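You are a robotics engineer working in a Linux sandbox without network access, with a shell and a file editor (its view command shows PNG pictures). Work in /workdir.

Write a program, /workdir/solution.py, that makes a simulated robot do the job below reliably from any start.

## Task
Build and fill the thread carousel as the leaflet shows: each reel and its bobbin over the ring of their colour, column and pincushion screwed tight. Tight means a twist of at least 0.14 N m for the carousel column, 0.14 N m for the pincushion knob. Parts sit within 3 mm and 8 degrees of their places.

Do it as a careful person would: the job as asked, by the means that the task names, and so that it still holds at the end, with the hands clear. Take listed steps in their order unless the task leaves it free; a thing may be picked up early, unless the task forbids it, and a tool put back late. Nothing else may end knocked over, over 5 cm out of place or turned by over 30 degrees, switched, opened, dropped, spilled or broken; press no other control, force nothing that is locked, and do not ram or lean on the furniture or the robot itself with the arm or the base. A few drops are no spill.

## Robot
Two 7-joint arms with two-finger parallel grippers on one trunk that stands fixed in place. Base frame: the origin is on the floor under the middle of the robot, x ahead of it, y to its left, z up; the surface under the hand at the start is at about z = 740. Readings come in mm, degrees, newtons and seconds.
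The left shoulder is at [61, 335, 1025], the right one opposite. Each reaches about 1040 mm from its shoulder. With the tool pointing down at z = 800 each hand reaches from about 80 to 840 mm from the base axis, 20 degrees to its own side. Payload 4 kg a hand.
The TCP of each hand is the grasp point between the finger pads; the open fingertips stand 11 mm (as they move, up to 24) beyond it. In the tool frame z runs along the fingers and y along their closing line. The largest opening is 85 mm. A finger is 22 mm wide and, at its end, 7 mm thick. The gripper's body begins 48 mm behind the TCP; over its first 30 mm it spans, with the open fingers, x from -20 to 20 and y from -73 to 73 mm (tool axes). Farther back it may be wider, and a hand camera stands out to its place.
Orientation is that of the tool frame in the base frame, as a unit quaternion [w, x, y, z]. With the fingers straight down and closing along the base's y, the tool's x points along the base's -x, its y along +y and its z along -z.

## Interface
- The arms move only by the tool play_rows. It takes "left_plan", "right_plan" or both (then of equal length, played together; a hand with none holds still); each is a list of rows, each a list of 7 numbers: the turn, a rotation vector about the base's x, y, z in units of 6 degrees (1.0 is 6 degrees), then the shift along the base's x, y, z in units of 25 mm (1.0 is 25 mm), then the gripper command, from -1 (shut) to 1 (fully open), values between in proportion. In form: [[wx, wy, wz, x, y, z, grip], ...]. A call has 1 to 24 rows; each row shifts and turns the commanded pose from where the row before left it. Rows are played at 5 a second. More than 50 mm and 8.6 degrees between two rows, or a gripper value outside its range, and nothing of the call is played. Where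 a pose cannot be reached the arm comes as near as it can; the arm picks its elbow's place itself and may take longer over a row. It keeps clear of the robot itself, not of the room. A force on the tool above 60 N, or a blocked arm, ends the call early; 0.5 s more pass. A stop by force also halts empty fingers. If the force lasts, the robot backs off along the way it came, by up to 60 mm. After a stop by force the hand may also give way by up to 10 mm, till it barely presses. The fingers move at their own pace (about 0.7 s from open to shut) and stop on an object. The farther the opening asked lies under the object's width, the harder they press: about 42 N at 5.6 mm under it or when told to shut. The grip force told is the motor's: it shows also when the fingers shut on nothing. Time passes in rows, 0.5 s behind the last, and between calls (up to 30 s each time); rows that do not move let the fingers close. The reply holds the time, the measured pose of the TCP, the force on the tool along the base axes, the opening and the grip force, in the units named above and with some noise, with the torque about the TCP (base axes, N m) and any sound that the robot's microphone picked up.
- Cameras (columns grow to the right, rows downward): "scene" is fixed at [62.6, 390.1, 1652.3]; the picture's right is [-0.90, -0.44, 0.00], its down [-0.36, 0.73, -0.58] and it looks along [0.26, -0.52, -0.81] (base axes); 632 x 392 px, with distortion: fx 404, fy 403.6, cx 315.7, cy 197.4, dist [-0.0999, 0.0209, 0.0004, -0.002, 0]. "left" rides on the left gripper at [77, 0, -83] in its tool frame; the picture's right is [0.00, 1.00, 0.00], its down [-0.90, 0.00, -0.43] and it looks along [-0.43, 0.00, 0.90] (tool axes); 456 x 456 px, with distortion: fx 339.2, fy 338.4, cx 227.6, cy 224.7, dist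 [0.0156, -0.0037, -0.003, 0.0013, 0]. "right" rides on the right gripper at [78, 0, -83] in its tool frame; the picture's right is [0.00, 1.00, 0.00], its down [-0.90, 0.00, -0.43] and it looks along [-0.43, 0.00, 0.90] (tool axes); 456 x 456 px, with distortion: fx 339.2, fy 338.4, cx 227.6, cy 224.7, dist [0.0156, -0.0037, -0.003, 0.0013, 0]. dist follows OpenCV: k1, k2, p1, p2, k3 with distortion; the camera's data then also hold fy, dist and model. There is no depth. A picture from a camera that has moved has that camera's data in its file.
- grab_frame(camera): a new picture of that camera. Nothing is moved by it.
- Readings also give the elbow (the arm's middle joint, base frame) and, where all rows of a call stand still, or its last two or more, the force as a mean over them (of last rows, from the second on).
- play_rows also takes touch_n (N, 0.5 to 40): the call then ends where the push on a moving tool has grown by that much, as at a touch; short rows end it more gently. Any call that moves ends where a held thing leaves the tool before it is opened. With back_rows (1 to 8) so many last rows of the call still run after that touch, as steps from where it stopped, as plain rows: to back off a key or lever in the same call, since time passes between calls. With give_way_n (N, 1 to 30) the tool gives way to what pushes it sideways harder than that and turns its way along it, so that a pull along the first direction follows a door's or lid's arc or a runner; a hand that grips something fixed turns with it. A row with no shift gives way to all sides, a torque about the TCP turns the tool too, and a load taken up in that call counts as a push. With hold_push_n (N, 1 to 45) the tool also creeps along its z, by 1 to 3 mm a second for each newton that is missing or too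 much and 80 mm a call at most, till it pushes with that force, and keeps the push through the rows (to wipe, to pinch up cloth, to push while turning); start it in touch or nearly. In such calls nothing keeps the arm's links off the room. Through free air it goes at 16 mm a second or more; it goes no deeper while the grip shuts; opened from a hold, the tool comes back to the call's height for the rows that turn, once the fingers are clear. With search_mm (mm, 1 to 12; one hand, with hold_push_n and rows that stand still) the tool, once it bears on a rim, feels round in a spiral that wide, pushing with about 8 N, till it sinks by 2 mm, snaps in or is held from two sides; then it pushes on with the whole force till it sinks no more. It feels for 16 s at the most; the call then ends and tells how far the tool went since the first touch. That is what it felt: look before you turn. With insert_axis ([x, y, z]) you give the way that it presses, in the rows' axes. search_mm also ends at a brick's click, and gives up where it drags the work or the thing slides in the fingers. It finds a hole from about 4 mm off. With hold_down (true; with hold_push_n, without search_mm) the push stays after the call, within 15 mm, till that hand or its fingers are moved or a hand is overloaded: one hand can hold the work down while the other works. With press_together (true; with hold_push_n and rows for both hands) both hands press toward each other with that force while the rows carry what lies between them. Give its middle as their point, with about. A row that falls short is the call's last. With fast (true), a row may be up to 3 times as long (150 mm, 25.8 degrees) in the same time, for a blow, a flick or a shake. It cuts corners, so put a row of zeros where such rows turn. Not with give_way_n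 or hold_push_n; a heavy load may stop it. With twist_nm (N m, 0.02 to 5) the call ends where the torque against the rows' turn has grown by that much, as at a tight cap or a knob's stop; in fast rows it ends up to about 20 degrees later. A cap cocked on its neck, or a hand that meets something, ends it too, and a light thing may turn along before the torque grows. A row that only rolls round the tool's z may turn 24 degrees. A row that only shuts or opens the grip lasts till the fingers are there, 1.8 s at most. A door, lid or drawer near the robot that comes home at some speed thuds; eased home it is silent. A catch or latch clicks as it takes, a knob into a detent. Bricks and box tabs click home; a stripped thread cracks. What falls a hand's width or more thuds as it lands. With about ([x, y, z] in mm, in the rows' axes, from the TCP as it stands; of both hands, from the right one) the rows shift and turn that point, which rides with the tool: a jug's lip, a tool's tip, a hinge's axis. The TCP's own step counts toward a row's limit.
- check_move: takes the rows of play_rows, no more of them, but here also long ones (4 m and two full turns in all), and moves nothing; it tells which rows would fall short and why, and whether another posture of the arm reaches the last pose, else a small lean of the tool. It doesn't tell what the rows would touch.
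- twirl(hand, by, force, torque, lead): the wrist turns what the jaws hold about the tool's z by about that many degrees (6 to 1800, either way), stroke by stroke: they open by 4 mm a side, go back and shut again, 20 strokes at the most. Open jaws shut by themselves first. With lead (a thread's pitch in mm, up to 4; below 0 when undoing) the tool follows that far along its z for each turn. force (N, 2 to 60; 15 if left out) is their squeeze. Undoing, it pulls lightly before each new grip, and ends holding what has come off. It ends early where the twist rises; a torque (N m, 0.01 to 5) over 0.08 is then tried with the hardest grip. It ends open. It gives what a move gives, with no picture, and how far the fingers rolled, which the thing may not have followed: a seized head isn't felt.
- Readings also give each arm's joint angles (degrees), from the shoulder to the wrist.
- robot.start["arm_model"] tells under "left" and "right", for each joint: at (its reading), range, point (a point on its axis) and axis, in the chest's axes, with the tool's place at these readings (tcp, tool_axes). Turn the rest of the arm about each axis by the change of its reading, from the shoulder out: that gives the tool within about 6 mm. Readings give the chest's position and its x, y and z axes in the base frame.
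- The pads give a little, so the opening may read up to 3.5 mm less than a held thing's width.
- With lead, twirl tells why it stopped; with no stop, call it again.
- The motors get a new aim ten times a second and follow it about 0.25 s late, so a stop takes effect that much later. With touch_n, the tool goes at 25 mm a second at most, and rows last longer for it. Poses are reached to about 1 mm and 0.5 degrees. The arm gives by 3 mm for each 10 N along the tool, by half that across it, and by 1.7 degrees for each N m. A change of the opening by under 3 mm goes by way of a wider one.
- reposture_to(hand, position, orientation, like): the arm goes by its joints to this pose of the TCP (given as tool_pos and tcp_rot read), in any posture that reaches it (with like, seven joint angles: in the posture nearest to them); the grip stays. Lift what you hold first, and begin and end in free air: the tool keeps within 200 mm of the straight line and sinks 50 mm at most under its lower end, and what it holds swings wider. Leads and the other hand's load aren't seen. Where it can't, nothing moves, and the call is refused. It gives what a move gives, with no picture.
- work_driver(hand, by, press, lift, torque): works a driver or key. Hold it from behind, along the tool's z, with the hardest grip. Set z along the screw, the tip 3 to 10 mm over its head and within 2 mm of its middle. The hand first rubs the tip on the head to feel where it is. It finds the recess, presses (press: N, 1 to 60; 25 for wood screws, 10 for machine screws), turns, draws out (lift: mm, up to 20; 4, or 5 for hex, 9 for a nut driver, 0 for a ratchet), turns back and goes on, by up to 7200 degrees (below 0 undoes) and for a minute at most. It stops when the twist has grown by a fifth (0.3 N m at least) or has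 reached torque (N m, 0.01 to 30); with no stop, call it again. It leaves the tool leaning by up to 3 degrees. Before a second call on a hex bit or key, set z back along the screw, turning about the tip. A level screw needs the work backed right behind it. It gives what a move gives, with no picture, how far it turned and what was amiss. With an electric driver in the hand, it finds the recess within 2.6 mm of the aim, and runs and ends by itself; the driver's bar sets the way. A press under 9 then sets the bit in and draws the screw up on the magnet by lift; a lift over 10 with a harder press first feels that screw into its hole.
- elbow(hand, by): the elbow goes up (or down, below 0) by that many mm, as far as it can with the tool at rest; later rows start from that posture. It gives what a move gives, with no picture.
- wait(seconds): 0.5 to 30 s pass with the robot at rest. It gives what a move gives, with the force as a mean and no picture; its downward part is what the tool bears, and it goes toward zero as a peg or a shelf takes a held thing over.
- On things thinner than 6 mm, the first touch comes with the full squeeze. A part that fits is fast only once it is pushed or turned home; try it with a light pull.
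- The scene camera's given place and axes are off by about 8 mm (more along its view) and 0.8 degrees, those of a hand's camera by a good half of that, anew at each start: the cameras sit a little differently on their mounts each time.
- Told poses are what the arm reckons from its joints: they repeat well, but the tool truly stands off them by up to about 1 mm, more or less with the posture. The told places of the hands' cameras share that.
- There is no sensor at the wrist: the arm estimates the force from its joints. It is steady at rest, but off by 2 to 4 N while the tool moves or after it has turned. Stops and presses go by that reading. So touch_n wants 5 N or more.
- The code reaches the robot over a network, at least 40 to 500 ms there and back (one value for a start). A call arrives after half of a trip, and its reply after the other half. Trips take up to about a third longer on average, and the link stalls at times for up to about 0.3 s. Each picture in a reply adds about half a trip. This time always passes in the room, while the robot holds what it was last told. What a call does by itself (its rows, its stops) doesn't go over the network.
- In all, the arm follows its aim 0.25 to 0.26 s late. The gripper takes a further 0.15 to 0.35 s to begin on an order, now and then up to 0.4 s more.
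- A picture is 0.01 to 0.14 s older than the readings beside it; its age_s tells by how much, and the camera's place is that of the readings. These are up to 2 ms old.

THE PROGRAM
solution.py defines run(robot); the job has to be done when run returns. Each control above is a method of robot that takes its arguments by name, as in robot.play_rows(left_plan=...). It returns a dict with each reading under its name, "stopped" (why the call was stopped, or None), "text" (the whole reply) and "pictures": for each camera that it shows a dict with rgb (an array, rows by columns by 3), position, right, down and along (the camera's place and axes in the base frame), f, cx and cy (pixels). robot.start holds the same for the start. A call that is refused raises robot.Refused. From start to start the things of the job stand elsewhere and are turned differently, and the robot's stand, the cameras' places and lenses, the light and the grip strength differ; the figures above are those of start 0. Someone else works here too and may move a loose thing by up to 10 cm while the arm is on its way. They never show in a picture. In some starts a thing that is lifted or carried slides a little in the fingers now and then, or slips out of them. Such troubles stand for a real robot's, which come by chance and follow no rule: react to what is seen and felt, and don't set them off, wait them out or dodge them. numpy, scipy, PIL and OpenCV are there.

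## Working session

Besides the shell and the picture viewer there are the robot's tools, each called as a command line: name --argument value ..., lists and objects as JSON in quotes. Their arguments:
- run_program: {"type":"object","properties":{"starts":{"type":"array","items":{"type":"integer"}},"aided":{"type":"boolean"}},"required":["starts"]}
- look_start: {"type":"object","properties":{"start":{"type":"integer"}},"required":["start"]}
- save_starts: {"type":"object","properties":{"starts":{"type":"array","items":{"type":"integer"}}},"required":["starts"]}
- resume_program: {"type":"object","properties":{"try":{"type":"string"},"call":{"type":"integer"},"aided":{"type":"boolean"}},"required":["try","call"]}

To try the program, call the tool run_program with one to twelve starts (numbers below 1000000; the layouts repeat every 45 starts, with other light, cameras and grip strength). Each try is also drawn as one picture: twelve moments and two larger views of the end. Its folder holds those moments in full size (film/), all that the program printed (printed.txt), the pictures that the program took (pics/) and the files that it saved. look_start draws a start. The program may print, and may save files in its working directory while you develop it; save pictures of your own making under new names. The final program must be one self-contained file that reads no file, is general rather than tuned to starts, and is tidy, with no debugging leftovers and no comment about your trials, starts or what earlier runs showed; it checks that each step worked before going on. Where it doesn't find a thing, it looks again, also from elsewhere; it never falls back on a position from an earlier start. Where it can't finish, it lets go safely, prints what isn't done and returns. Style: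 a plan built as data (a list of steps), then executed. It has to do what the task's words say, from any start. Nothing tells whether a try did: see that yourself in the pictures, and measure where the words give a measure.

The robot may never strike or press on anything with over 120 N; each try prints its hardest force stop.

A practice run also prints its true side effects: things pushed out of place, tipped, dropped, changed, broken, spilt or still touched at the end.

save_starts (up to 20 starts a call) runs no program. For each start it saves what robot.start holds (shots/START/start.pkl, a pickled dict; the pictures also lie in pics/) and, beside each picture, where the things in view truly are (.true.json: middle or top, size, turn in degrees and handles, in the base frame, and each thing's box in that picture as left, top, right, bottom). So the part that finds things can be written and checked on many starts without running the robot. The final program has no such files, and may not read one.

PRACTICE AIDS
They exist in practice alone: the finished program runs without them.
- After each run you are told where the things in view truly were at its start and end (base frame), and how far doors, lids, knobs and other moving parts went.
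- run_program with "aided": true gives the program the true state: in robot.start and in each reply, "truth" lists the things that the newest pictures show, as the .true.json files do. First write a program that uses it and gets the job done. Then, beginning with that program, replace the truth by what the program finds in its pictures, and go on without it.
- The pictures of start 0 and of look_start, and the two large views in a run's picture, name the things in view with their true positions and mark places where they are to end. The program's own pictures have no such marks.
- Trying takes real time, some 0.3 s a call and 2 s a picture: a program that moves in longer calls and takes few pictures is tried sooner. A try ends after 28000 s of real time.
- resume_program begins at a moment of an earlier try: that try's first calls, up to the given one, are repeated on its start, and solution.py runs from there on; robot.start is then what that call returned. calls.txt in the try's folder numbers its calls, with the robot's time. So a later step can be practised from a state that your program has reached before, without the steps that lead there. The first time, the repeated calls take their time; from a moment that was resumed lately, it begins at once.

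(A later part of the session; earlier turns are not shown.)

```bash
cd /workdir && wc -l src/*.py && cat tmp/mk.py && cat tmp/hooks.py
```

```text
  301 src/a_shapes.py
  407 src/b_vision.py
  305 src/c_bench.py
  168 src/d_arm.py
  198 src/e_planner.py
  576 src/f_job.py
 1955 total
"""mk.py [final] | [state.pk|-] [stop step] [extra.py]"""
import sys,glob,zlib,base64
s=''.join(open(f).read() for f in sorted(glob.glob('/workdir/src/[a-z]_*.py')))
a=sys.argv[1:]+['-']*3
if a[0]!='final':
    s+=open('/workdir/tmp/hooks.py').read()
    s+='RESUME = '+('None' if a[0]=='-' else 'pickle.loads(zlib.decompress(base64.b64decode(%r)))'%base64.b64encode(zlib.compress(open(a[0],'rb').read())))+'\n'
    s+='STOP = %r\n'%(None if a[1]=='-' else a[1])
    if a[2]!='-': s+=open(a[2]).read()
open('/workdir/solution.py','w').write(s); compile(s,'s','exec')


# ======== development hooks
import pickle, time, traceback, re, base64, zlib
np.set_printoptions(suppress=True, linewidth=200, precision=1)
_LOG = open('log.txt', 'w')
def log(*a): print(*a, file=_LOG, flush=True)
def _f(x):
    if isinstance(x, Thing): return f'<{x} {x.t} tilt {x.tilt:.1f} s {x.score:.2f}>'
    if isinstance(x, Transfer): return f'[{x.arm.hand} cost {x.cost:.1f} pick {x.pick.pose} {x.pick.cost:.1f} place {x.place.pose} {x.place.cost:.1f}]'
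    if isinstance(x, Step): return x.name
    if isinstance(x, Arm): return x.hand
    if isinstance(x, View): return f'v{x.n}'
    if isinstance(x, (list, tuple)): return '(' + ', '.join(map(_f, x)) + ')'
    return str(x)
class _Spy:
    def __init__(s, r): s.r = r; s.start = r.start; s.Refused = r.Refused; s.n = 0; s.job = None; s.t = 0
    def __getattr__(s, name):
        def call(**kw):
            r = getattr(s.r, name)(**kw); s.n += 1
            h = kw.get('hand') or kw.get('camera') or ('left' if 'left_plan' in kw else 'right')
            opt = {k: v for k, v in kw.items() if 'plan' not in k and k not in ('hand', 'like', 'orientation', 'position')}
            extra = [x for x in r['text'].split('\n') if not x.startswith(('left_', 'right_', 'chest', 'time_s', 'truth', 'every row', 'stopped')) and 'allow a turn' not in x]
            if name == 'grab_frame':
                s.pic = r['pictures'][h]; s.truth = r.get('truth'); return r
            if name == 'check_move':
                if extra: log('    #%d check' % s.n, extra)
                return r
            s.t = r['time_s']
            log('    #%d %.0fs %s %s %s n%d' % (s.n, r['time_s'], name[:5], h[0], opt or '', len(kw.get(h + '_plan', []))), r[h + '_tool_pos'], 'F', r[h + '_force'], 'Tz', r[h + '_ft_torque'][2], 'g', r[h + '_finger_gap'], r[h + '_grasp_force'], (r['stopped'] or '').replace('the force on the tool changed by as much as was asked','TOUCH')[:110].split('; the comm')[0], extra or '')
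            return r
        return call
def _state(job):
    b = job.bench; T = b.things
    return dict(mats=[(t.kind, t.colour, t.R, t.t) for t in b.mats], things=[(t.kind, t.colour, t.R, t.t) for t in T], leaflet=b.leaflet,
                foreign=b.foreign, mounds=b.mounds.round().astype(np.int16), mounted={k: T.index(t) for k, t in job.mounted.items() if t in T},
                cams=[a.camera for a in job.arms], loads=[a.load and (a.load.kind, a.load.colour, a.load.R, a.load.t) for a in job.arms])
def _restore(job, d):
    b = job.bench; b.mats = [Thing(*t) for t in d['mats']]; b.things = [Thing(*t) for t in d['things']]; b.leaflet = d['leaflet']
    b.foreign = d['foreign']; b.mounds = d['mounds'] * 1.0; job.mounted = {k: b.things[i] for k, i in d['mounted'].items()}
    for a, c in zip(job.arms, d['cams']): a.camera = c
_look = Arm.look
def _look2(arm):
    v = _look(arm); spy = arm.robot; v.n = spy.n; st = _state(spy.job); st.pop('foreign'); st.pop('mounds')
    pickle.dump(dict(pictures={arm.hand: spy.pic}, truth=spy.truth or [], last={arm.hand + '_tool_pos': arm.t, arm.hand + '_finger_gap': arm.gap}, state=st), open(f'{spy.n}.pkl', 'wb'))
    return v
Arm.look = _look2
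_follow = Arm.follow
def _follow2(arm, way):
    _follow(arm, way)
Arm.follow = _follow2
def _wrap(name, after=None, Job=Job):
    f = getattr(Job, name)
    def g(job, *a, **k):
        t0 = time.process_time()
        try: r = f(job, *a, **k)
        except Exception as e:
            log('  !', name, _f(a), repr(e)); raise
        log('  ' + name, _f(a), '->', _f(r), after(job, *a) if after else '', 'cpu %.1f' % (time.process_time() - t0)); return r
    setattr(Job, name, g)
_wrap('update', lambda j, t, *a: _tr(j.robot, t))
_wrap('is_seated', lambda j, a, t, s: _tr(j.robot, t))
for _n in ('choose', 'search', 'screw', 'recover', 'find_carousel', 'best_match'): _wrap(_n)
_thr = Job.threaded
def _thr2(job, thing, step, views, highest):
    r = _thr(job, thing, step, views, highest)
    if highest == 0: log('  review', step.name, _f(r), _f(views))
    return r
Job.threaded = _thr2
def _tr(spy, t):
    key = {'large tier': 'large', 'small tier': 'small', 'reel': 'cotton reel', 'bobbin': 'steel bobbin'}.get(t.kind, t.kind)
    c = [x for x in spy.truth or [] if key in x['name'] and 'centre' in x and norm(np.array(x['centre']) - t.middle) < 25]
    return ' ERR %s tilt %.0f/%s' % ((t.middle - c[0]['centre']).round(1), t.tilt, c[0]['tilt']) if c else ''
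_wrap('catch_thread')
_wrap('grip', lambda j, t, tr: _f(tr.arm.load))
_wrap('check_load', lambda a, v: _f(a.load) + str(a.load.axis * 57.3) + _tr(a.robot, a.carried), Arm)
_wrap('follow_carousel', lambda j, v, s, *c: _f(j.mounted[s.base]) + str(j.mounted[s.base].axis[:2] * 57.3) + ' spin %.1f' % bearing(j.mounted.get('large tier', j.mounted['foot']).R[:, 0]))
_wrap('insert', lambda j, a, s, aim: 'off %s' % (a.carried.t - j.seat(s).t))
_carry = Job.carry_out
def _carry2(job, step, thing):
    if step.name in job.mounted and RESUME and step.name in RESUME['mounted']: return True
    if STOP and step.name == STOP: raise SystemExit
    log(f'== {step.name} after call {job.robot.n} at {job.robot.t:.0f}s'); pickle.dump(_state(job), open(f'state_{job.robot.n}.pk', 'wb'))
    return _carry(job, step, thing)
Job.carry_out = _carry2
_survey = Job.survey
def _survey2(job):
    job.robot.job = job
    if RESUME:
        _restore(job, RESUME)
        for a in job.arms: a.opening = WIDE if a.gap > 84 else a.gap
    else: _survey(job)
    for t in job.bench.things: log(_f(t))
Job.survey = _survey2
_run = run
def run(robot):
    try: _run(_Spy(robot))
    except SystemExit: pass
    except Exception:
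        log(traceback.format_exc()); print(traceback.format_exc()[-300:])
```

```bash
cd /workdir && cat src/a_shapes.py src/b_vision.py
```

```text
"""Build and fill the thread carousel. Lengths are in mm, angles in degrees, forces in N."""
import contextlib
import copy
import functools
import itertools
from collections import namedtuple

import cv2
import numpy as np
from scipy.spatial.distance import cdist
from scipy.spatial.transform import Rotation

TABLE = 740.0
MAT = 9.0
COLOURS = ("green", "blue", "red", "yellow")  # the rings, anticlockwise from above
RING_RADIUS = 62.0
STUD_RADIUS = 32.0
UP = np.array([0.0, 0.0, 1.0])


class Mishap(Exception):
    """Something did not go as planned."""


# ---------------------------------------------------------------- geometry

def norm(v):
    return np.sqrt(np.einsum("...i,...i", v, v))


def unit(v):
    return v / np.maximum(norm(v), 1e-9)[..., None]


def turn(vector):
    return Rotation.from_rotvec(vector, degrees=True).as_matrix()


def turn_of(matrix):
    return Rotation.from_matrix(matrix).as_rotvec(degrees=True)


def toward(angle):
    return np.stack([np.cos(np.radians(angle)), np.sin(np.radians(angle)), np.zeros(np.shape(angle))], -1)


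def bearing(v):
    return np.degrees(np.arctan2(v[..., 1], v[..., 0]))


def wrap(angle, period=360):
    return (angle + period / 2) % period - period / 2


def angle_between(a, b):
    return np.degrees(np.arccos(np.clip((unit(a) * unit(b)).sum(-1), -1, 1)))


def aligning(a, b):
    """The least turn that takes one direction to another."""
    return turn(unit(np.cross(a, b)) * angle_between(a, b))


def tilted(direction, tilt):
    """The turn that tips the vertical toward a compass direction."""
    return turn(tilt * toward(direction + 90))


def ramp(value, zero, one):
    return np.clip((value - zero) / (one - zero), 0, 1)


def grid(*axes):
    return np.stack(np.meshgrid(*axes, indexing="ij"), -1).reshape(-1, len(axes))


# ---------------------------------------------------------------- the parts' shapes

class Lathe:
    """A turned body. Each profile point is (radius, height, colour of the face that follows)."""

    def __init__(self, profile, at=(0, 0, 0)):
        self.at = np.array(at, float)
        self.rz = np.array([p[:2] for p in profile], float)
        self.step = np.roll(self.rz, -1, 0) - self.rz
        self.normal = unit(self.step[:, ::-1] * [1, -1])
        paint = [p[2] for p in profile]
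        self.sharp = np.array([paint[i] != paint[i - 1] or self.normal[i] @ self.normal[i - 1] < 0.6
                               for i in range(len(paint))])
        self.low = np.array([0, self.rz[:, 1].min() - 10])
        self.high = self.rz.max(0) + 10
        cells = grid(*(np.arange(a, b + 0.4, 0.25) for a, b in zip(self.low, self.high)))
        mirrored = np.vstack([self.rz, self.rz[::-1] * [-1, 1]]).astype(np.float32)
        depth = [-cv2.pointPolygonTest(mirrored, (r + 0.01, z), True) for r, z in cells.tolist()]
        self.field = np.array(depth, np.float32).reshape(len(np.unique(cells[:, 0])), -1)
        area = (2 * self.rz[:, 0] + self.step[:, 0]) * norm(self.step) * np.pi
        count = int(np.clip(area.sum() / 12, 12, 260))
        spread = (np.arange(count) + 0.5) / count * area.sum()
        face = np.searchsorted(np.cumsum(area), spread)
        share = (spread - np.cumsum(area)[face]) / area[face] + 1
        r, z = (self.rz[face] + share[:, None] * self.step[face]).T
        c, s = np.cos(np.arange(count) * 2.4), np.sin(np.arange(count) * 2.4)
        nr, nz = self.normal[face].T
        self.skin = (np.c_[r * c, r * s, z] + self.at, np.c_[nr * c, nr * s, nz] * area.sum() / count,
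                     np.array(paint)[face])

    def distance(self, points):
        q = points - self.at
        rz = np.stack([np.hypot(q[..., 0], q[..., 1]), q[..., 2]], -1)
        near = np.clip(rz, self.low, self.high)
        cell = ((near - self.low) * 4 + 0.5).astype(int)
        return self.field[cell[..., 0], cell[..., 1]] + norm(rz - near)

    def edges(self, eye, spacing):
        """Points and directions of the creases and contours that face the eye."""
        e = eye - self.at
        r, z = self.rz.T
        counts = np.where(r > 0, np.clip(2 * np.pi * r / spacing, 10, 120), 0).astype(int)
        i = np.repeat(np.arange(len(r)), counts)
        a = np.arange(len(i)) * 2 * np.pi / counts[i]
        c, s = np.cos(a), np.sin(a)
        before, after = (self.normal[j, 0] * (e[0] * c + e[1] * s - r[i]) + self.normal[j, 1] * (e[2] - z[i]) > 0
                         for j in (i - 1, i))
        shown = np.where(self.sharp[i], before | after, before ^ after)
        points, along = np.c_[r[i] * c, r[i] * s, z[i]][shown], np.c_[-s, c, 0 * a][shown]
        nr, nz = self.normal.T
        graze = (r - nz * (e[2] - z) / np.maximum(nr, 0.05)) / max(np.hypot(e[0], e[1]), 1e-6)
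        counts = np.where((nr > 0.05) & (abs(graze) < 1), 2 * np.round(norm(self.step) / spacing), 0).astype(int)
        i = np.repeat(np.arange(len(r)), counts)
        k = np.arange(len(i))
        rr, zz = (self.rz[i] + ((k % counts[i] // 2 * 2 + 1) / counts[i])[:, None] * self.step[i]).T
        a = np.arctan2(e[1], e[0]) + np.arccos(graze[i]) * (-1) ** k
        c, s = np.cos(a), np.sin(a)
        return (np.vstack([points, np.c_[rr * c, rr * s, zz]]) + self.at,
                np.vstack([along, np.c_[-nz[i] * c, -nz[i] * s, nr[i]]]))


class Block:
    """A box that stands on its frame's origin; only its top is looked for."""

    def __init__(self, size, paint):
        self.half = np.array(size) / 2
        self.low, self.high = np.array([0, -10]), np.array([norm(self.half[:2]), size[2]]) + 10
        self.at = np.zeros(3)
        top = grid(np.linspace(-0.8, 0.8, 7), np.linspace(-0.95, 0.95, 11), [2]) * self.half
        self.skin = (top, np.tile(UP, (len(top), 1)), np.array([paint] * len(top)))

    def distance(self, points):
        out = abs(points - self.half * UP) - self.half
        return norm(np.maximum(out, 0)) + np.minimum(out.max(-1), 0)

    def edges(self, eye, spacing):
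        x, y = (np.linspace(-1, 1, int(np.clip(2 * h / spacing, 4, 50))) for h in self.half[:2])
        points = np.vstack([grid(x, [-1, 1], [2]), grid([-1, 1], y, [2])]) * self.half
        return points, np.repeat(np.eye(3)[:2], [2 * len(x), 2 * len(y)], 0)


class Shape:
    """A main body, with details (rings, dots, studs) that repeat every `period` degrees.

    `tilts` are the ways it may come to rest; `grip` is the width at which the fingers take it and the
    stretch of its axis along which they may.
    """

    def __init__(self, body, paint, tilts=(0,), grip=None, details=(), period=0, reversible=False):
        self.bodies = [body, *details]
        self.paint, self.tilts, self.grip = paint, tilts, grip
        self.period, self.reversible = period, reversible
        self.radius, self.height = body.high - 10
        self.can_lie, self.long = any(85 < tilt < 100 for tilt in tilts), self.height > 80

    @property
    def safe_tilt(self):
        """The tilt from which it surely falls back onto its underside."""
        sole = max(r for r, z in self.bodies[0].rz if z < 0.5)
        return min(0.7 * np.degrees(np.arctan2(sole, self.height / 2)), 35)


def make_shapes():
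    foot = Lathe([(0, 0, None), (75, 0, None), (75, 12, "brown"), (66, 18.5, "brown"), (5, 20, None), (5, 56, None),
                  (4, 56.5, None), (4, 67, None), (3, 68, "steel"), (0, 68, None)])
    washer = Lathe([(5.3, 0, "white"), (16, 0, None), (16, 4.7, "white"), (5.3, 4.7, None)])
    large = Lathe([(5.4, 0, "wood"), (82, 0, "wood"), (82, 14, "wood"), (16, 14, "wood"), (16, 29.5, "wood"),
                   (5.4, 29.5, None)])
    rings = []
    for k, colour in enumerate(COLOURS):
        rings.append(Lathe([(0, 13.5, None), (19.3, 14.1, colour), (11.9, 14.1, "wood"), (3.2, 14.1, None),
                            (0, 14.1, None)], RING_RADIUS * toward(90 * k)))
    column = Lathe([(0, 0, "brown"), (13.6, 0, "brown"), (13.6, 9, "brown"), (11.1, 15, "brown"),
                    (12.5, 39, "brown"), (11, 62, "brown"), (13.6, 68, "brown"), (13.6, 73.5, "brown"),
                    (5, 73.5, None), (5, 106, None), (4, 107, None), (4, 117, None), (3, 118, "steel"), (0, 118, None)])
    peg = Lathe([(0, 0, "pale"), (2.1, 0, "pale"), (3, 1.5, "pale"), (3, 82.5, "pale"), (2.1, 84, "pale"),
                 (0, 84, "pale")])
    reel = Lathe([(3.6, 0, "pale"), (5.2, 0, "own"), (12.6, 0, "pale"), (15, 0.3, "pale"), (15, 2.9, "own"),
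                  (14.3, 3.2, "own"), (14.3, 50.8, "own"), (15, 51.1, "pale"), (15, 53.7, "pale"),
                  (12.6, 54, "own"), (5.2, 54, "pale"), (3.6, 54, None)])
    bobbin = Lathe([(3.3, 0, "face"), (10.1, 0, "steel"), (10.1, 1, "own"), (10.1, 10.5, "steel"),
                    (10.1, 11.5, "face"), (3.3, 11.5, None)])
    dots = [Lathe([(0, 0, "own"), (2.2, 0, None), (2.2, 11.5, "own"), (0, 11.5, None)], 6.6 * toward(60 * k))
            for k in range(6)]
    small = Lathe([(5.3, 0, "wood"), (44, 0, "wood"), (44, 8, "wood"), (13, 8, "wood"), (13, 31.7, "wood"),
                   (5.3, 31.7, None)])
    studs = [Lathe([(0, 7, None), (6, 7, None), (6, 8.1, "wood"), (6, 21.5, "wood"), (4.6, 23, "wood"),
                    (0, 23, None)], STUD_RADIUS * toward(120 * k)) for k in range(3)]
    knob = Lathe([(0, 0, None), (4, 0, "brown"), (13, 0, "brown"), (20, 6, "brown"), (20, 16.7, "red"),
                  (20.6, 20.5, "red"), (19.6, 24.8, "red"), (17.4, 28.5, "red"), (12, 32.7, "red"), (6, 35, "red"),
                  (0, 35.5, "red")])
    thimble = Lathe([(8, 0, "white"), (10, 0, "white"), (9.9, 3.2, "blue"), (9.8, 6.7, "white"),
                     (8.5, 21, "white"), (6.7, 24.5, "white"), (0, 24.5, None), (0, 22, None), (6.5, 21, None)])
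    return {
        "mat": Shape(Block((300, 250, MAT), "teal"), "teal"),
        "rack": Shape(Block((28, 220, 16), "brown"), "brown"),
        "foot": Shape(foot, "brown"),
        "washer": Shape(washer, "white", (0, 24), (32, 0, 4.7), reversible=True),
        "large tier": Shape(large, "wood", (0,), (32, 16, 29.5), rings, 360),
        "column": Shape(column, "brown", (0, 90), (27, 62, 73)),
        "peg": Shape(peg, "pale", (90,), (6, 56, 83), reversible=True),
        "reel": Shape(reel, "own", (0, 15, 90), (30, 0, 54), reversible=True),
        "bobbin": Shape(bobbin, "own", (0, 37, 65, 90), (20, 0, 11.5), dots, 60, reversible=True),
        "small tier": Shape(small, "wood", (0, 10), (26, 10, 31.7), studs, 120),
        "knob": Shape(knob, "red", (0, 22, 90, 135, 180), (40, 6, 18)),
        "thimble": Shape(thimble, "white", (0, 30, 65, 94, 180), (19, 0, 21)),
    }


SHAPES = make_shapes()


class Thing:
    """A shape at a pose: `t` is the middle of its underside, the third column of `R` its axis."""

    def __init__(self, kind, colour, R, t, score=0.0):
        self.kind, self.colour, self.shape = kind, colour, SHAPES[kind]
        self.R, self.t, self.score = R, np.array(t, float), score

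    def __str__(self):
        return f"{self.colour} {self.kind}" if self.colour else self.kind

    @property
    def axis(self):
        return self.R[:, 2]

    @property
    def tilt(self):
        return angle_between(self.axis, UP)

    @property
    def middle(self):
        return self.point(self.shape.height / 2)

    @property
    def size(self):
        return np.hypot(self.shape.radius, self.shape.height / 2)

    @property
    def skin(self):
        return self.shape.bodies[0].skin[0] @ self.R.T + self.t

    def point(self, height):
        return self.t + height * self.axis

    def at(self, R, t, score=None):
        return Thing(self.kind, self.colour, R, t, self.score if score is None else score)

    def about_middle(self, R, middle):
        return self.at(R, middle - R[:, 2] * self.shape.height / 2)

    def swung(self, vector):
        return self.about_middle(turn(vector) @ self.R, self.middle)

    def placed_by(self, R, t):
        """This thing, given in a frame that has the axes R and the origin t."""
        return self.at(R @ self.R, t + R @ self.t)

    def seen_from(self, R, t):
        return self.at(R.T @ self.R, (self.t - t) @ R)

    def take_pose(self, other):
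        self.R, self.t, self.score = other.R, other.t, other.score

    def distance(self, points):
        local = (points - self.t) @ self.R
        solid = self.shape.bodies if self.kind == "small tier" else self.shape.bodies[:1]
        return np.min([body.distance(local) for body in solid], 0)


def fingertips(gap):
    """How far the fingertips stand beyond the TCP at an opening."""
    return np.interp(gap, [0, 10, 20, 30, 40, 60, 85], [24.1, 24.4, 24.3, 23.5, 22.5, 19.1, 11])


def gripper_boxes(gap):
    """Low and high corners, in tool axes, of the boxes that hold the fingers and the palm."""
    tip, y = fingertips(gap), gap / 2
    finger = np.array([[(-11, y, tip - 38), (11, y + 7, tip)],
                       [(-8, y + 7, tip - 45), (8, y + 13.5, tip - 6)],
                       [(-16, y - 1, tip - 60), (16, y + 17, tip - 37)],
                       [(-15, y + 17, tip - 60), (15, min(y + 38, 75), tip - 42)],
                       [(-20, min(y - 1, 12), -90), (20, 62 + 0.3 * y, tip - 60)]])
    other = np.sort(finger * [1, -1, 1], 1)
    return np.concatenate([finger, other, [[(-14, -25, -100), (14, 25, -47)]]])


# ---------------------------------------------------------------- pictures

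CAMERA_PLACE = np.array([77.2, 0, -83.2])
CAMERA_AXES = np.array([[0, 1, 0], [-0.9028, 0, -0.43], [-0.43, 0, 0.9028]]).T
DEPTHS = np.r_[1:6:1.0, 6:30:2.5, 30:110:6]
ON_LEVEL = (5, 5, 0.02, 0.05, 0.05, 10)  # the slack of a thing that rests on flat ground
ON_AXLE = (4, 4, 0.2, 0.1, 0.1, 5)
FREE = (5, 5, 5, 8, 8, 8)
MARKERS = ("reel", "thimble")  # what shows how a tier is turned
Outline = namedtuple("Outline", "points pixels normals share")


def sample(image, pixels):
    flat = pixels.reshape(-1, 2).astype(np.float32)
    rows = np.zeros((len(flat) // 512 + 1, 512, 2), np.float32)
    rows.reshape(-1, 2)[:len(flat)] = flat
    values = cv2.remap(image, rows, None, cv2.INTER_LINEAR)
    return values.reshape(-1, *image.shape[2:])[:len(flat)].reshape(*pixels.shape[:-1], *image.shape[2:])


class View:
    """A hand camera's picture, with what is needed to compare shapes with it."""

    def __init__(self, picture, tcp, gap):
        self.rgb = picture["rgb"].astype(np.float32)
        self.focal = np.array([picture["f"], picture["fy"]])
        self.centre = np.array([picture["cx"], picture["cy"]])
        self.lens = np.asarray(picture["dist"], float)
        u, _, v = np.linalg.svd(np.stack([picture["right"], picture["down"], picture["along"]], 1))
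        self.tool_R, self.tool_t = u @ v @ CAMERA_AXES.T, np.asarray(tcp, float)
        self.mount(np.zeros(6))
        self.boxes = gripper_boxes(gap) + [[-1.2], [1.2]]
        dx, dy = (cv2.Scharr(self.rgb, -1, a, 1 - a) / 32 for a in (1, 0))
        xx, yy, xy = (dx * dx).sum(2), (dy * dy).sum(2), (dx * dy).sum(2)
        floor = 12 + 0.003 * cv2.blur(self.rgb.max(2), (9, 9)) ** 2
< truncated lines 339-420 >
...ximum(reach, 0), length[near, None] - 1.5)
                shown[near] = other.distance(self.eye + rays[near, None] * reach[..., None]).min(1) > -0.3
        return shown

    def steps(self, pixels, normals, reach):
        """The colour gradient along each normal, and the offsets at which it is taken."""
        offsets = np.arange(-reach - 1.5, reach + 1.51, 0.25)
        lines = pixels[:, None] + offsets[:, None] * normals[:, None]
        side = (normals[:, ::-1] * [0.8, -0.8])[:, None]
        profile = sample(self.rgb, np.stack([lines - side, lines, lines + side])).mean(0)
        return norm(profile[:, 6:] - profile[:, :-6]) / 1.5, offsets[3:-3]


def nearest_edge(gradient, offsets, reach):
    """For each row of gradients, the offset and the height of its best peak."""
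    inner = gradient[:, 1:-1]
    peaks = inner * (inner >= gradient[:, 2:]) * (inner >= gradient[:, :-2]) * (abs(offsets[1:-1]) <= reach)
    best = (peaks * np.exp(-0.5 * (offsets[1:-1] / reach) ** 2)).argmax(1)
    height = peaks[np.arange(len(best)), best]
    weight = np.maximum(gradient - 0.7 * height[:, None], 0) * (abs(offsets - offsets[best + 1, None]) < 1.2)
    return weight @ offsets / (weight.sum(1) + 1e-9), height


def solve(misfit, x, stiffness, softness, rounds=3):
    """Robust Gauss-Newton: shrink the weighted misfits, while `stiffness` holds x toward zero."""
    for _ in range(rounds):
        r, weight = misfit(x)
        slope = np.stack([misfit(x + d)[0] - r for d in np.eye(len(x)) * 0.01], 1) / 0.01
        weighted = slope.T * weight / (1 + (r / softness) ** 2)
        x = x - np.linalg.solve(weighted @ slope + stiffness, weighted @ r + stiffness @ x)
    return x


def agreement(grain, pixels, normals):
    """How well the edges at these pixels run square to the normals, summed."""
    wanted = np.c_[normals[:, 0] ** 2 - normals[:, 1] ** 2, 2 * normals[:, 0] * normals[:, 1]]
    return (sample(grain, pixels) * wanted).sum((-1, -2))


def calibrate(views):
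    """A camera's error on its mount, from the edges of the open finger pads, and its white."""
    lines = [((11, 49.25, -1), (11, 49.25, -24.5), 14), ((11, 44.16, 6), (11, 44.16, -24.5), 16),
             ((-11, 42.65, 5), (-11, 42.65, -20.5), 14), ((6, 42.65, 11), (-6, 42.65, 11), 8),
             ((11, 44.7, 7.65), (11, 48.2, 7.65), 4), ((11, 44.9, -26.5), (11, 48.5, -26.5), 5),
             ((10, 44.16, -26.5), (6.5, 44.16, -26.5), 3)]
    points = np.vstack([np.linspace(a, b, n) * [1, side, 1] for side in (1, -1) for a, b, n in lines])
    along = np.vstack([np.tile(np.subtract(b, a), (n, 1)) * [1, side, 1] for side in (1, -1) for a, b, n in lines])
    first = views[0]

    def pads(error):
        first.mount(error)
        return first.across(points @ first.tool_R.T + first.tool_t, along @ first.tool_R.T)

    grain = cv2.GaussianBlur(np.mean([view.grain for view in views], 0), (0, 0), 0.6)
    shifts = grid(np.arange(-51, 52, 1.5), np.arange(-51, 52, 1.5))[:, None]
    trials = []
    for x, z in grid([-7, 0, 7], np.arange(-15, 16, 1.5)):
        pixels, normals = pads(np.array([x, 0, z, 0, 0, 0]))
        scores = agreement(grain, pixels[::2] + shifts, normals[::2])
        trials.append((scores.max(), pixels + shifts[scores.argmax()]))
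    goal = max(trials, key=lambda trial: trial[0])[1]
    error = solve(lambda x: ((pads(x)[0] - goal).ravel(), 1), np.zeros(6), np.diag([0, 0, 0, 900, 900, 900]), 50)
    for reach, held in ((4, 9), (3, 9), (2, 1), (2, 0.3)):
        pixels, normals = pads(error)
        steps = [view.steps(pixels, normals, reach) for view in views]
        gradient = np.mean([g / np.maximum(g.max(1, keepdims=True), 12) for g, _ in steps], 0)
        offset, height = nearest_edge(gradient, steps[0][1], reach)
        goal = pixels + offset[:, None] * normals
        error = solve(lambda x: (((pads(x)[0] - goal) * normals).sum(1), height ** 2), error,
                      np.diag([0, 0, 0, held, held, held]), 0.2 * reach)
    colours = np.vstack([view.rgb[:230:4, ::4].reshape(-1, 3) for view in views])
    colours = colours[(colours.max(1) > 35) & (colours.max(1) < 245)]
    white = np.mean([view.rgb[390:430, np.r_[:30, -30:0]].mean((0, 1)) for view in views], 0)
    for limit in (0.2, 0.12, 0.08):
        balanced = colours / white
        greys = colours[np.ptp(balanced, axis=1) < limit * balanced.max(1)]
        white = np.median(greys / greys.mean(1, keepdims=True), 0)
    return error, white


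# ---------------------------------------------------------------- matching shapes with pictures

def unhidden(thing, points, view, others):
    """Which of a thing's own points (in its frame) the view can see."""
    rays = unit((view.eye - thing.t) @ thing.R - points)
    depths = DEPTHS[DEPTHS < 2 * thing.size]
    solid = thing.shape.bodies if thing.kind == "small tier" else thing.shape.bodies[:1]
    free = np.all([body.distance(points[:, None] + rays[:, None] * depths[:, None]).min(1) > -0.3
                   for body in solid], 0)
    shown = free.copy()
    shown[free] = view.shows(points[free] @ thing.R.T + thing.t, others)
    return shown, shown.sum() / max(free.sum(), 1)


def outline(thing, view, others, plain=False):
    eye = (view.eye - thing.t) @ thing.R
    spacing = max(2.5 / view.scale(thing.middle), thing.size / 18)
    edges = [body.edges(eye, spacing) for body in thing.shape.bodies[:1 if plain else None]]
    points, along = (np.vstack(column) for column in zip(*edges))
    shown, share = unhidden(thing, points, view, others)
    pixels, normals = view.across(points[shown] @ thing.R.T + thing.t, along[shown] @ thing.R.T)
    return Outline(points[shown], pixels, normals, share)


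def evidence(thing, view, others, moves, plain):
    """How well the view bears the thing out, after each of these moves; and how much of it shows."""
    line = outline(thing, view, others, plain)
    if len(line.points) < 8:
        return np.zeros(len(moves)), 0
    shifts = (view.project(thing.middle + moves) - view.project(thing.middle))[:, None]
    edges = agreement(view.grain, line.pixels + shifts, line.normals) / len(line.points)
    points, normals, paints = (np.concatenate(column) for column in
                               zip(*(body.skin for body in thing.shape.bodies[:1 if plain else None])))
    weight = (normals * unit((view.eye - thing.t) @ thing.R - points)).sum(1)
    facing = np.flatnonzero(weight > 0)
    facing = facing[unhidden(thing, points[facing], view, others)[0]]
    pixels, paints, weight = view.project(points[facing] @ thing.R.T + thing.t), paints[facing], weight[facing]
    inside, total = 0, 1e-6
    for paint in set(paints) - {None, "steel"}:
        these = paints == paint
        image = view.paints[thing.colour if paint in ("own", "face") else paint]
        found = sample(image, pixels[these] + shifts) @ weight[these] / weight[these].sum()
        worth = np.sqrt(weight[these].sum())
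        inside, total = inside + worth * (np.minimum(3 * found, 1) if paint == "face" else found), total + worth
    hull = cv2.convexHull(line.pixels.astype(np.float32))[:, 0]
    rim = hull + unit(hull - hull.mean(0)) * 4
    spill = sample(view.paints[thing.colour or thing.shape.paint], rim + shifts).mean(1)
    a, b, c = (1.4, 0.3, 0.1) if thing.kind == "peg" else (1, 0.5, 0.3)  # a peg is often seen against wood
    return a * edges + b * inside / total - c * spill * line.share ** 4, line.share


def best_move(thing, views, others, moves, plain=False):
    """The thing after the move that suits the views best, with its score."""
    scores, shares = zip(*(evidence(thing, view, others, moves, plain) for view in views))
    total = np.dot(shares, scores) / (sum(shares) + 0.15)
    return thing.at(thing.R, thing.t + moves[total.argmax()], total.max())


def score(thing, views, others):
    return best_move(thing, views, others, np.zeros((1, 3))).score


def best_of(things):
    return max(things, key=lambda thing: thing.score)


def ranked(things):
    return sorted(things, key=lambda thing: -thing.score)


def level_moves(span, step):
    ticks = np.arange(-(span // step), span // step + 1) * step
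    return grid(ticks, ticks, [0])


def refine(thing, views, others, slack, prior=None, axes=np.eye(3), reaches=(3, 2, 1.5)):
    """Fit the pose to the edges. `slack` tells how far it may shift along and turn about `axes`."""
    prior = prior or thing
    stiffness = np.diag(1 / np.square(slack, dtype=float))
    x = np.r_[(thing.middle - prior.middle) @ axes, turn_of(thing.R @ prior.R.T) @ axes]

    def posed(x):
        return prior.about_middle(turn(axes @ x[3:]) @ prior.R, prior.middle + axes @ x[:3])

    for reach in reaches:
        found = []
        for view in views:
            line = outline(posed(x), view, others)
            if len(line.points) >= 8:
                offset, height = nearest_edge(*view.steps(line.pixels, line.normals, reach), reach)
                weight = height ** 2 / (height ** 2 + 36) * min(1, 60 / len(height)) * 2
                found.append((view, line, line.pixels + offset[:, None] * line.normals, weight))

        def misfit(x):
            trial = posed(x)
            return (np.concatenate([((view.project(line.points @ trial.R.T + trial.t) - goal) * line.normals).sum(1)
                                    for view, line, goal, _ in found]), np.concatenate([f[3] for f in found]))

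        if found:
            x = solve(misfit, x, stiffness, 0.4 * reach, 2)
    return best_move(posed(x), views, others, np.zeros((1, 3)))


def best_spin(thing, views, others):
    """Turn a thing about its axis till its rings, dots or studs match.

    The steps go evenly into a quarter turn, so that among rings of one shape the colours decide.
    """
    period, step = thing.shape.period, 90 / np.ceil(thing.shape.radius / 3 + 4)
    if not period:
        return thing
    return best_of(best_move(thing.at(thing.R @ turn(a * UP), thing.t), views, others, level_moves(1, 1))
                   for a in wrap(np.arange(0, period, step), period))


def best_views(views, point, others, count):
    """The views that show most of the space round a point, the nearest first."""
    probes = point + grid([-14, 0, 14], [-14, 0, 14], [8])
    worth = [view.shows(probes, others).mean() * view.scale(point) for view in views]
    return [views[i] for i in np.argsort(worth)[::-1][:count] if worth[i] > 0]


def track(thing, views, others, span, slack):
    """The pose of a thing that is known but for a small shift on the level."""
    pixel = 1 / max(view.scale(thing.middle) for view in views)
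    return refine(best_move(thing, views, others, level_moves(span, max(pixel, span / 12))), views, others, slack)


def carried_along(rider, tier, moved):
    """Where a thing on a tier comes to be when the tier has shifted and spun."""
    spin = turn(turn_of(moved.R @ tier.R.T) * UP)
    return rider.at(spin @ rider.R, tier.t + (moved.t - tier.t) * [1, 1, 0] + spin @ (rider.t - tier.t))


def track_spin(tier, riders, views, others, start, angles):
    """The pose of a tier that stands about at `start`, and may have spun with its riders by one of these angles."""
    def support(pose):
        group = [pose, *(carried_along(rider, tier, pose) for rider in riders)]
        own, *marks = (best_move(thing, views, others + [t for t in group if t is not thing], level_moves(1, 1)).score
                       for thing in group if thing is pose or thing.kind in MARKERS)
        return own + sum(0.4 * max(mark - 0.4, 0) for mark in marks)

    def settled(pose):
        return refine(pose, views, others + [carried_along(rider, tier, pose) for rider in riders], ON_AXLE)

    still = settled(start)
    if not tier.shape.period:
        return still
    spun = settled(max((still.swung(angle * UP) for angle in angles), key=support))
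    return spun if support(spun) > support(still) + 0.035 else still


def best_lean(peg, near, views, others, span):
    """The pose of a peg that stands loosely in a hole near some point. With a reel on it, it hardly leans."""
    most = 1.5 if any(t.kind == "reel" and t.distance(near + 40 * UP) < 8 for t in others) else 5.7
    leans = [lean for lean in level_moves(6, 1) if norm(lean) < most]
    rough = best_of(best_move(peg.at(turn(lean), near), views, others, level_moves(span, 0.7)) for lean in leans)
    return refine(rough, views, others, (1, 1, 0.1, 1, 1, 1), reaches=(2, 1.5))


def lean_in(peg, hole, views, others):
    """The pose of a peg in a hole whose place is known."""
    found = best_lean(peg, hole, views, others, 1.4)
    return found.at(aligning(UP, found.point(found.shape.height) - hole), hole)


def lift_off(thing, views, others):
    """The pose of a long thing that leans on something, from a lying pose that suits one of the views."""
    eye = max(views, key=lambda view: score(thing, [view], others)).eye
    for step, highest in ((6, 50), (2, 10), (1, 6)):
        ray = unit(eye - thing.middle)
        side = unit(np.cross(ray, thing.axis))
        moves = grid(np.arange(-8, highest, 2), np.arange(-10, 11, 2), [-1.5, 0, 1.5]) @ [ray, thing.axis, side]
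        thing = refine(best_of(best_move(thing.swung(k * step * side), views, others, moves) for k in range(-5, 6)),
                       views, others, FREE)
    return thing


def tumble(thing, views, others):
    """The poses of any kind, close by this one, that suit the views best."""
    def near(trials, step):
        moves = grid(np.arange(-4, 5), np.arange(-4, 5), np.arange(-4, 5, 2)) * max(thing.size * step / 110, 1)
        return ranked(best_move(trial, views, others, moves, plain=True) for trial in trials)

    turns = [tilted(direction, tilt) for tilt in range(0, 91 if thing.shape.reversible else 181, 15)
             for direction in np.arange(0, 360, 15 / max(np.sin(np.radians(tilt)), 0.04))]
    for trial in near((thing.about_middle(R, thing.middle) for R in turns), 15)[:4]:
        for step in (8, 4, 2):
            trial = near((trial.swung(trial.R @ swing) for swing in level_moves(step, step)), step)[0]
        yield refine(best_spin(trial, views, others), views, others, FREE)


def resting(thing, R, spot, floor):
    """The thing with these axes and its middle over a spot, just touching a floor."""
    thing = thing.about_middle(R, np.r_[spot[:2], 0])
    return thing.at(R, thing.t + (floor - thing.skin[:, 2].min()) * UP)


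def rest_poses(thing, spot, floors, tilts):
    """The ways in which the thing may rest at a spot, on floors of these heights."""
    shape = thing.shape
    for tilt in tilts:
        propped = 0 < tilt < 85
        if propped and len(floors) == 1:
            continue
        step = 360 if tilt in (0, 180) else 45 if tilt < 45 else min(30, 500 / shape.height)
        for direction in np.arange(0, 180 if tilt == 90 and shape.reversible else 360, step):
            for floor in floors[:1] if propped else floors:
                yield resting(thing, tilted(direction, tilt), spot, floor)
```

```bash
cd /workdir && sed -n 36,122p src/b_vision.py
```

```text
        xx, yy, xy = (dx * dx).sum(2), (dy * dy).sum(2), (dx * dy).sum(2)
        floor = 12 + 0.003 * cv2.blur(self.rgb.max(2), (9, 9)) ** 2
        self.grain = cv2.GaussianBlur(np.dstack([xx - yy, 2 * xy]) / (xx + yy + floor)[..., None], (0, 0), 0.8)
        self.paints, self.load = {}, None

    def mount(self, error):
        """Put the camera where it is on its mount: `error` is a shift and a turn in its own axes."""
        axes = self.tool_R @ CAMERA_AXES
        self.R, self.eye = axes @ turn(error[3:]), self.tool_t + self.tool_R @ CAMERA_PLACE + axes @ error[:3]

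    def from_tool(self):
        """This view, with the tool's frame as its world."""
        view = copy.copy(self)
        view.R, view.eye = self.tool_R.T @ self.R, (self.eye - self.tool_t) @ self.tool_R
        view.tool_R, view.tool_t, view.load = np.eye(3), np.zeros(3), None
        return view

    def read_colours(self, white):
        glare = ramp(self.rgb[..., 1], 220, 245)
        rgb = (self.rgb / (white + glare[..., None] * (1 - white))).astype(np.float32)
        hue, sat, _ = cv2.split(cv2.cvtColor(cv2.GaussianBlur(rgb, (0, 0), 0.6), cv2.COLOR_RGB2HSV))
        least = rgb.min(2).clip(0, 255).astype(np.uint8)
        strokes = (np.ones((1, 51)), np.ones((51, 1)), np.eye(37), np.eye(37)[::-1])
        streaks = np.max([cv2.morphologyEx(least, cv2.MORPH_OPEN, k.astype(np.uint8)) for k in strokes], 0)

        def hued(low, high, fade, full):
            off = abs(wrap(hue - (low + high) / 2)) - (high - low) / 2
            return ramp(off, fade, 0) * ramp(sat / (1 - 0.55 * glare), 0.12, full)

        grey = ramp(sat, 0.32, 0.2)
        paints = dict(red=hued(-12, 6, 8, 0.42), yellow=hued(42, 55 + 10 * glare, 7, 0.48),
                      green=hued(100, 155, 18, 0.25), blue=hued(215, 240, 14, 0.3), teal=hued(172, 202, 14, 0.22),
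                      wood=hued(27, 39 + 15 * glare, 8, 0.27) * ramp(sat, 0.75, 0.6),
                      brown=hued(8, 24, 10, 0.25) * ramp(sat, 0.75, 0.6),
                      white=grey * ramp(least / (cv2.medianBlur(least, 91) + 6.0), 1.05, 1.35),
                      speck=grey * ramp(least / (streaks + 6.0), 1.03, 1.4))
        paints["pale"] = np.maximum(paints["wood"], ramp(self.rgb[..., 0], 235, 248) * ramp(least, 170, 200))
        paints["bare"] = np.maximum(ramp(sat, 0.27, 0.15), paints["teal"])
        self.paints = {name: image.astype(np.float32) for name, image in paints.items()}

    def project(self, points):
        q = (points - self.eye) @ self.R
        depth = np.maximum(q[..., 2], 1)
        x, y = np.clip(q[..., 0] / depth, -1.5, 1.5), np.clip(q[..., 1] / depth, -1.5, 1.5)
        k1, k2, p1, p2, k3 = self.lens
        r2 = x * x + y * y
        bulge = 1 + r2 * (k1 + r2 * (k2 + r2 * k3))
        return np.stack([x * bulge + 2 * p1 * x * y + p2 * (r2 + 2 * x * x),
                         y * bulge + p1 * (r2 + 2 * y * y) + 2 * p2 * x * y], -1) * self.focal + self.centre

    def across(self, points, along):
        """Pixels of points on an edge, and the edge's normals in the picture."""
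        pixels = self.project(points)
        return pixels, unit(self.project(points + 0.01 * along) - pixels)[:, ::-1] * [-1, 1]

    def scale(self, point):
        return self.focal[0] / max((point - self.eye) @ self.R[:, 2], 30)

    def shows(self, points, others=()):
        """Which points are in the frame, and hidden neither by the fingers nor by other things."""
        pixels = self.project(points)
        u, v = pixels.T
        shown = (u > 3) & (v > 3) & (u < self.rgb.shape[1] - 4) & (v < self.rgb.shape[0] - 4)
        rays = points - self.eye
        low = np.flatnonzero(shown & (v > self.centre[1] - 10))
        if len(low):
            slopes = 1 / (rays[low] @ self.tool_R + 1e-9).T[:, None]
            a, b = (self.boxes - (self.eye - self.tool_t) @ self.tool_R).transpose(1, 2, 0)[..., None] * slopes
            enter, leave = np.minimum(a, b).max(0), np.maximum(a, b).min(0)
            shown[low] = ~((enter < leave) & (enter < 1) & (leave > 0)).any(0)
        others = [*others, self.load] if self.load else others
        return shown & self.sees_past(points, others) if others else shown

    def sees_past(self, points, others):
        rays = points - self.eye
        shown = np.ones(len(points), bool)
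        length, rays = norm(rays), unit(rays)
        for other in others:
            passing = rays @ (other.middle - self.eye)
            chord = other.size ** 2 - norm(other.middle - self.eye) ** 2 + passing ** 2
            near = np.flatnonzero(shown & (chord > 0) & (passing - other.size < length - 1))
            if len(near):
                reach = passing[near, None] + np.sqrt(chord[near, None]) * np.linspace(-1, 1, int(other.size / 2) + 8)
                reach = np.minimum(np.maximum(reach, 0), length[near, None] - 1.5)
                shown[near] = other.distance(self.eye + rays[near, None] * reach[..., None]).min(1) > -0.3
        return shown
```

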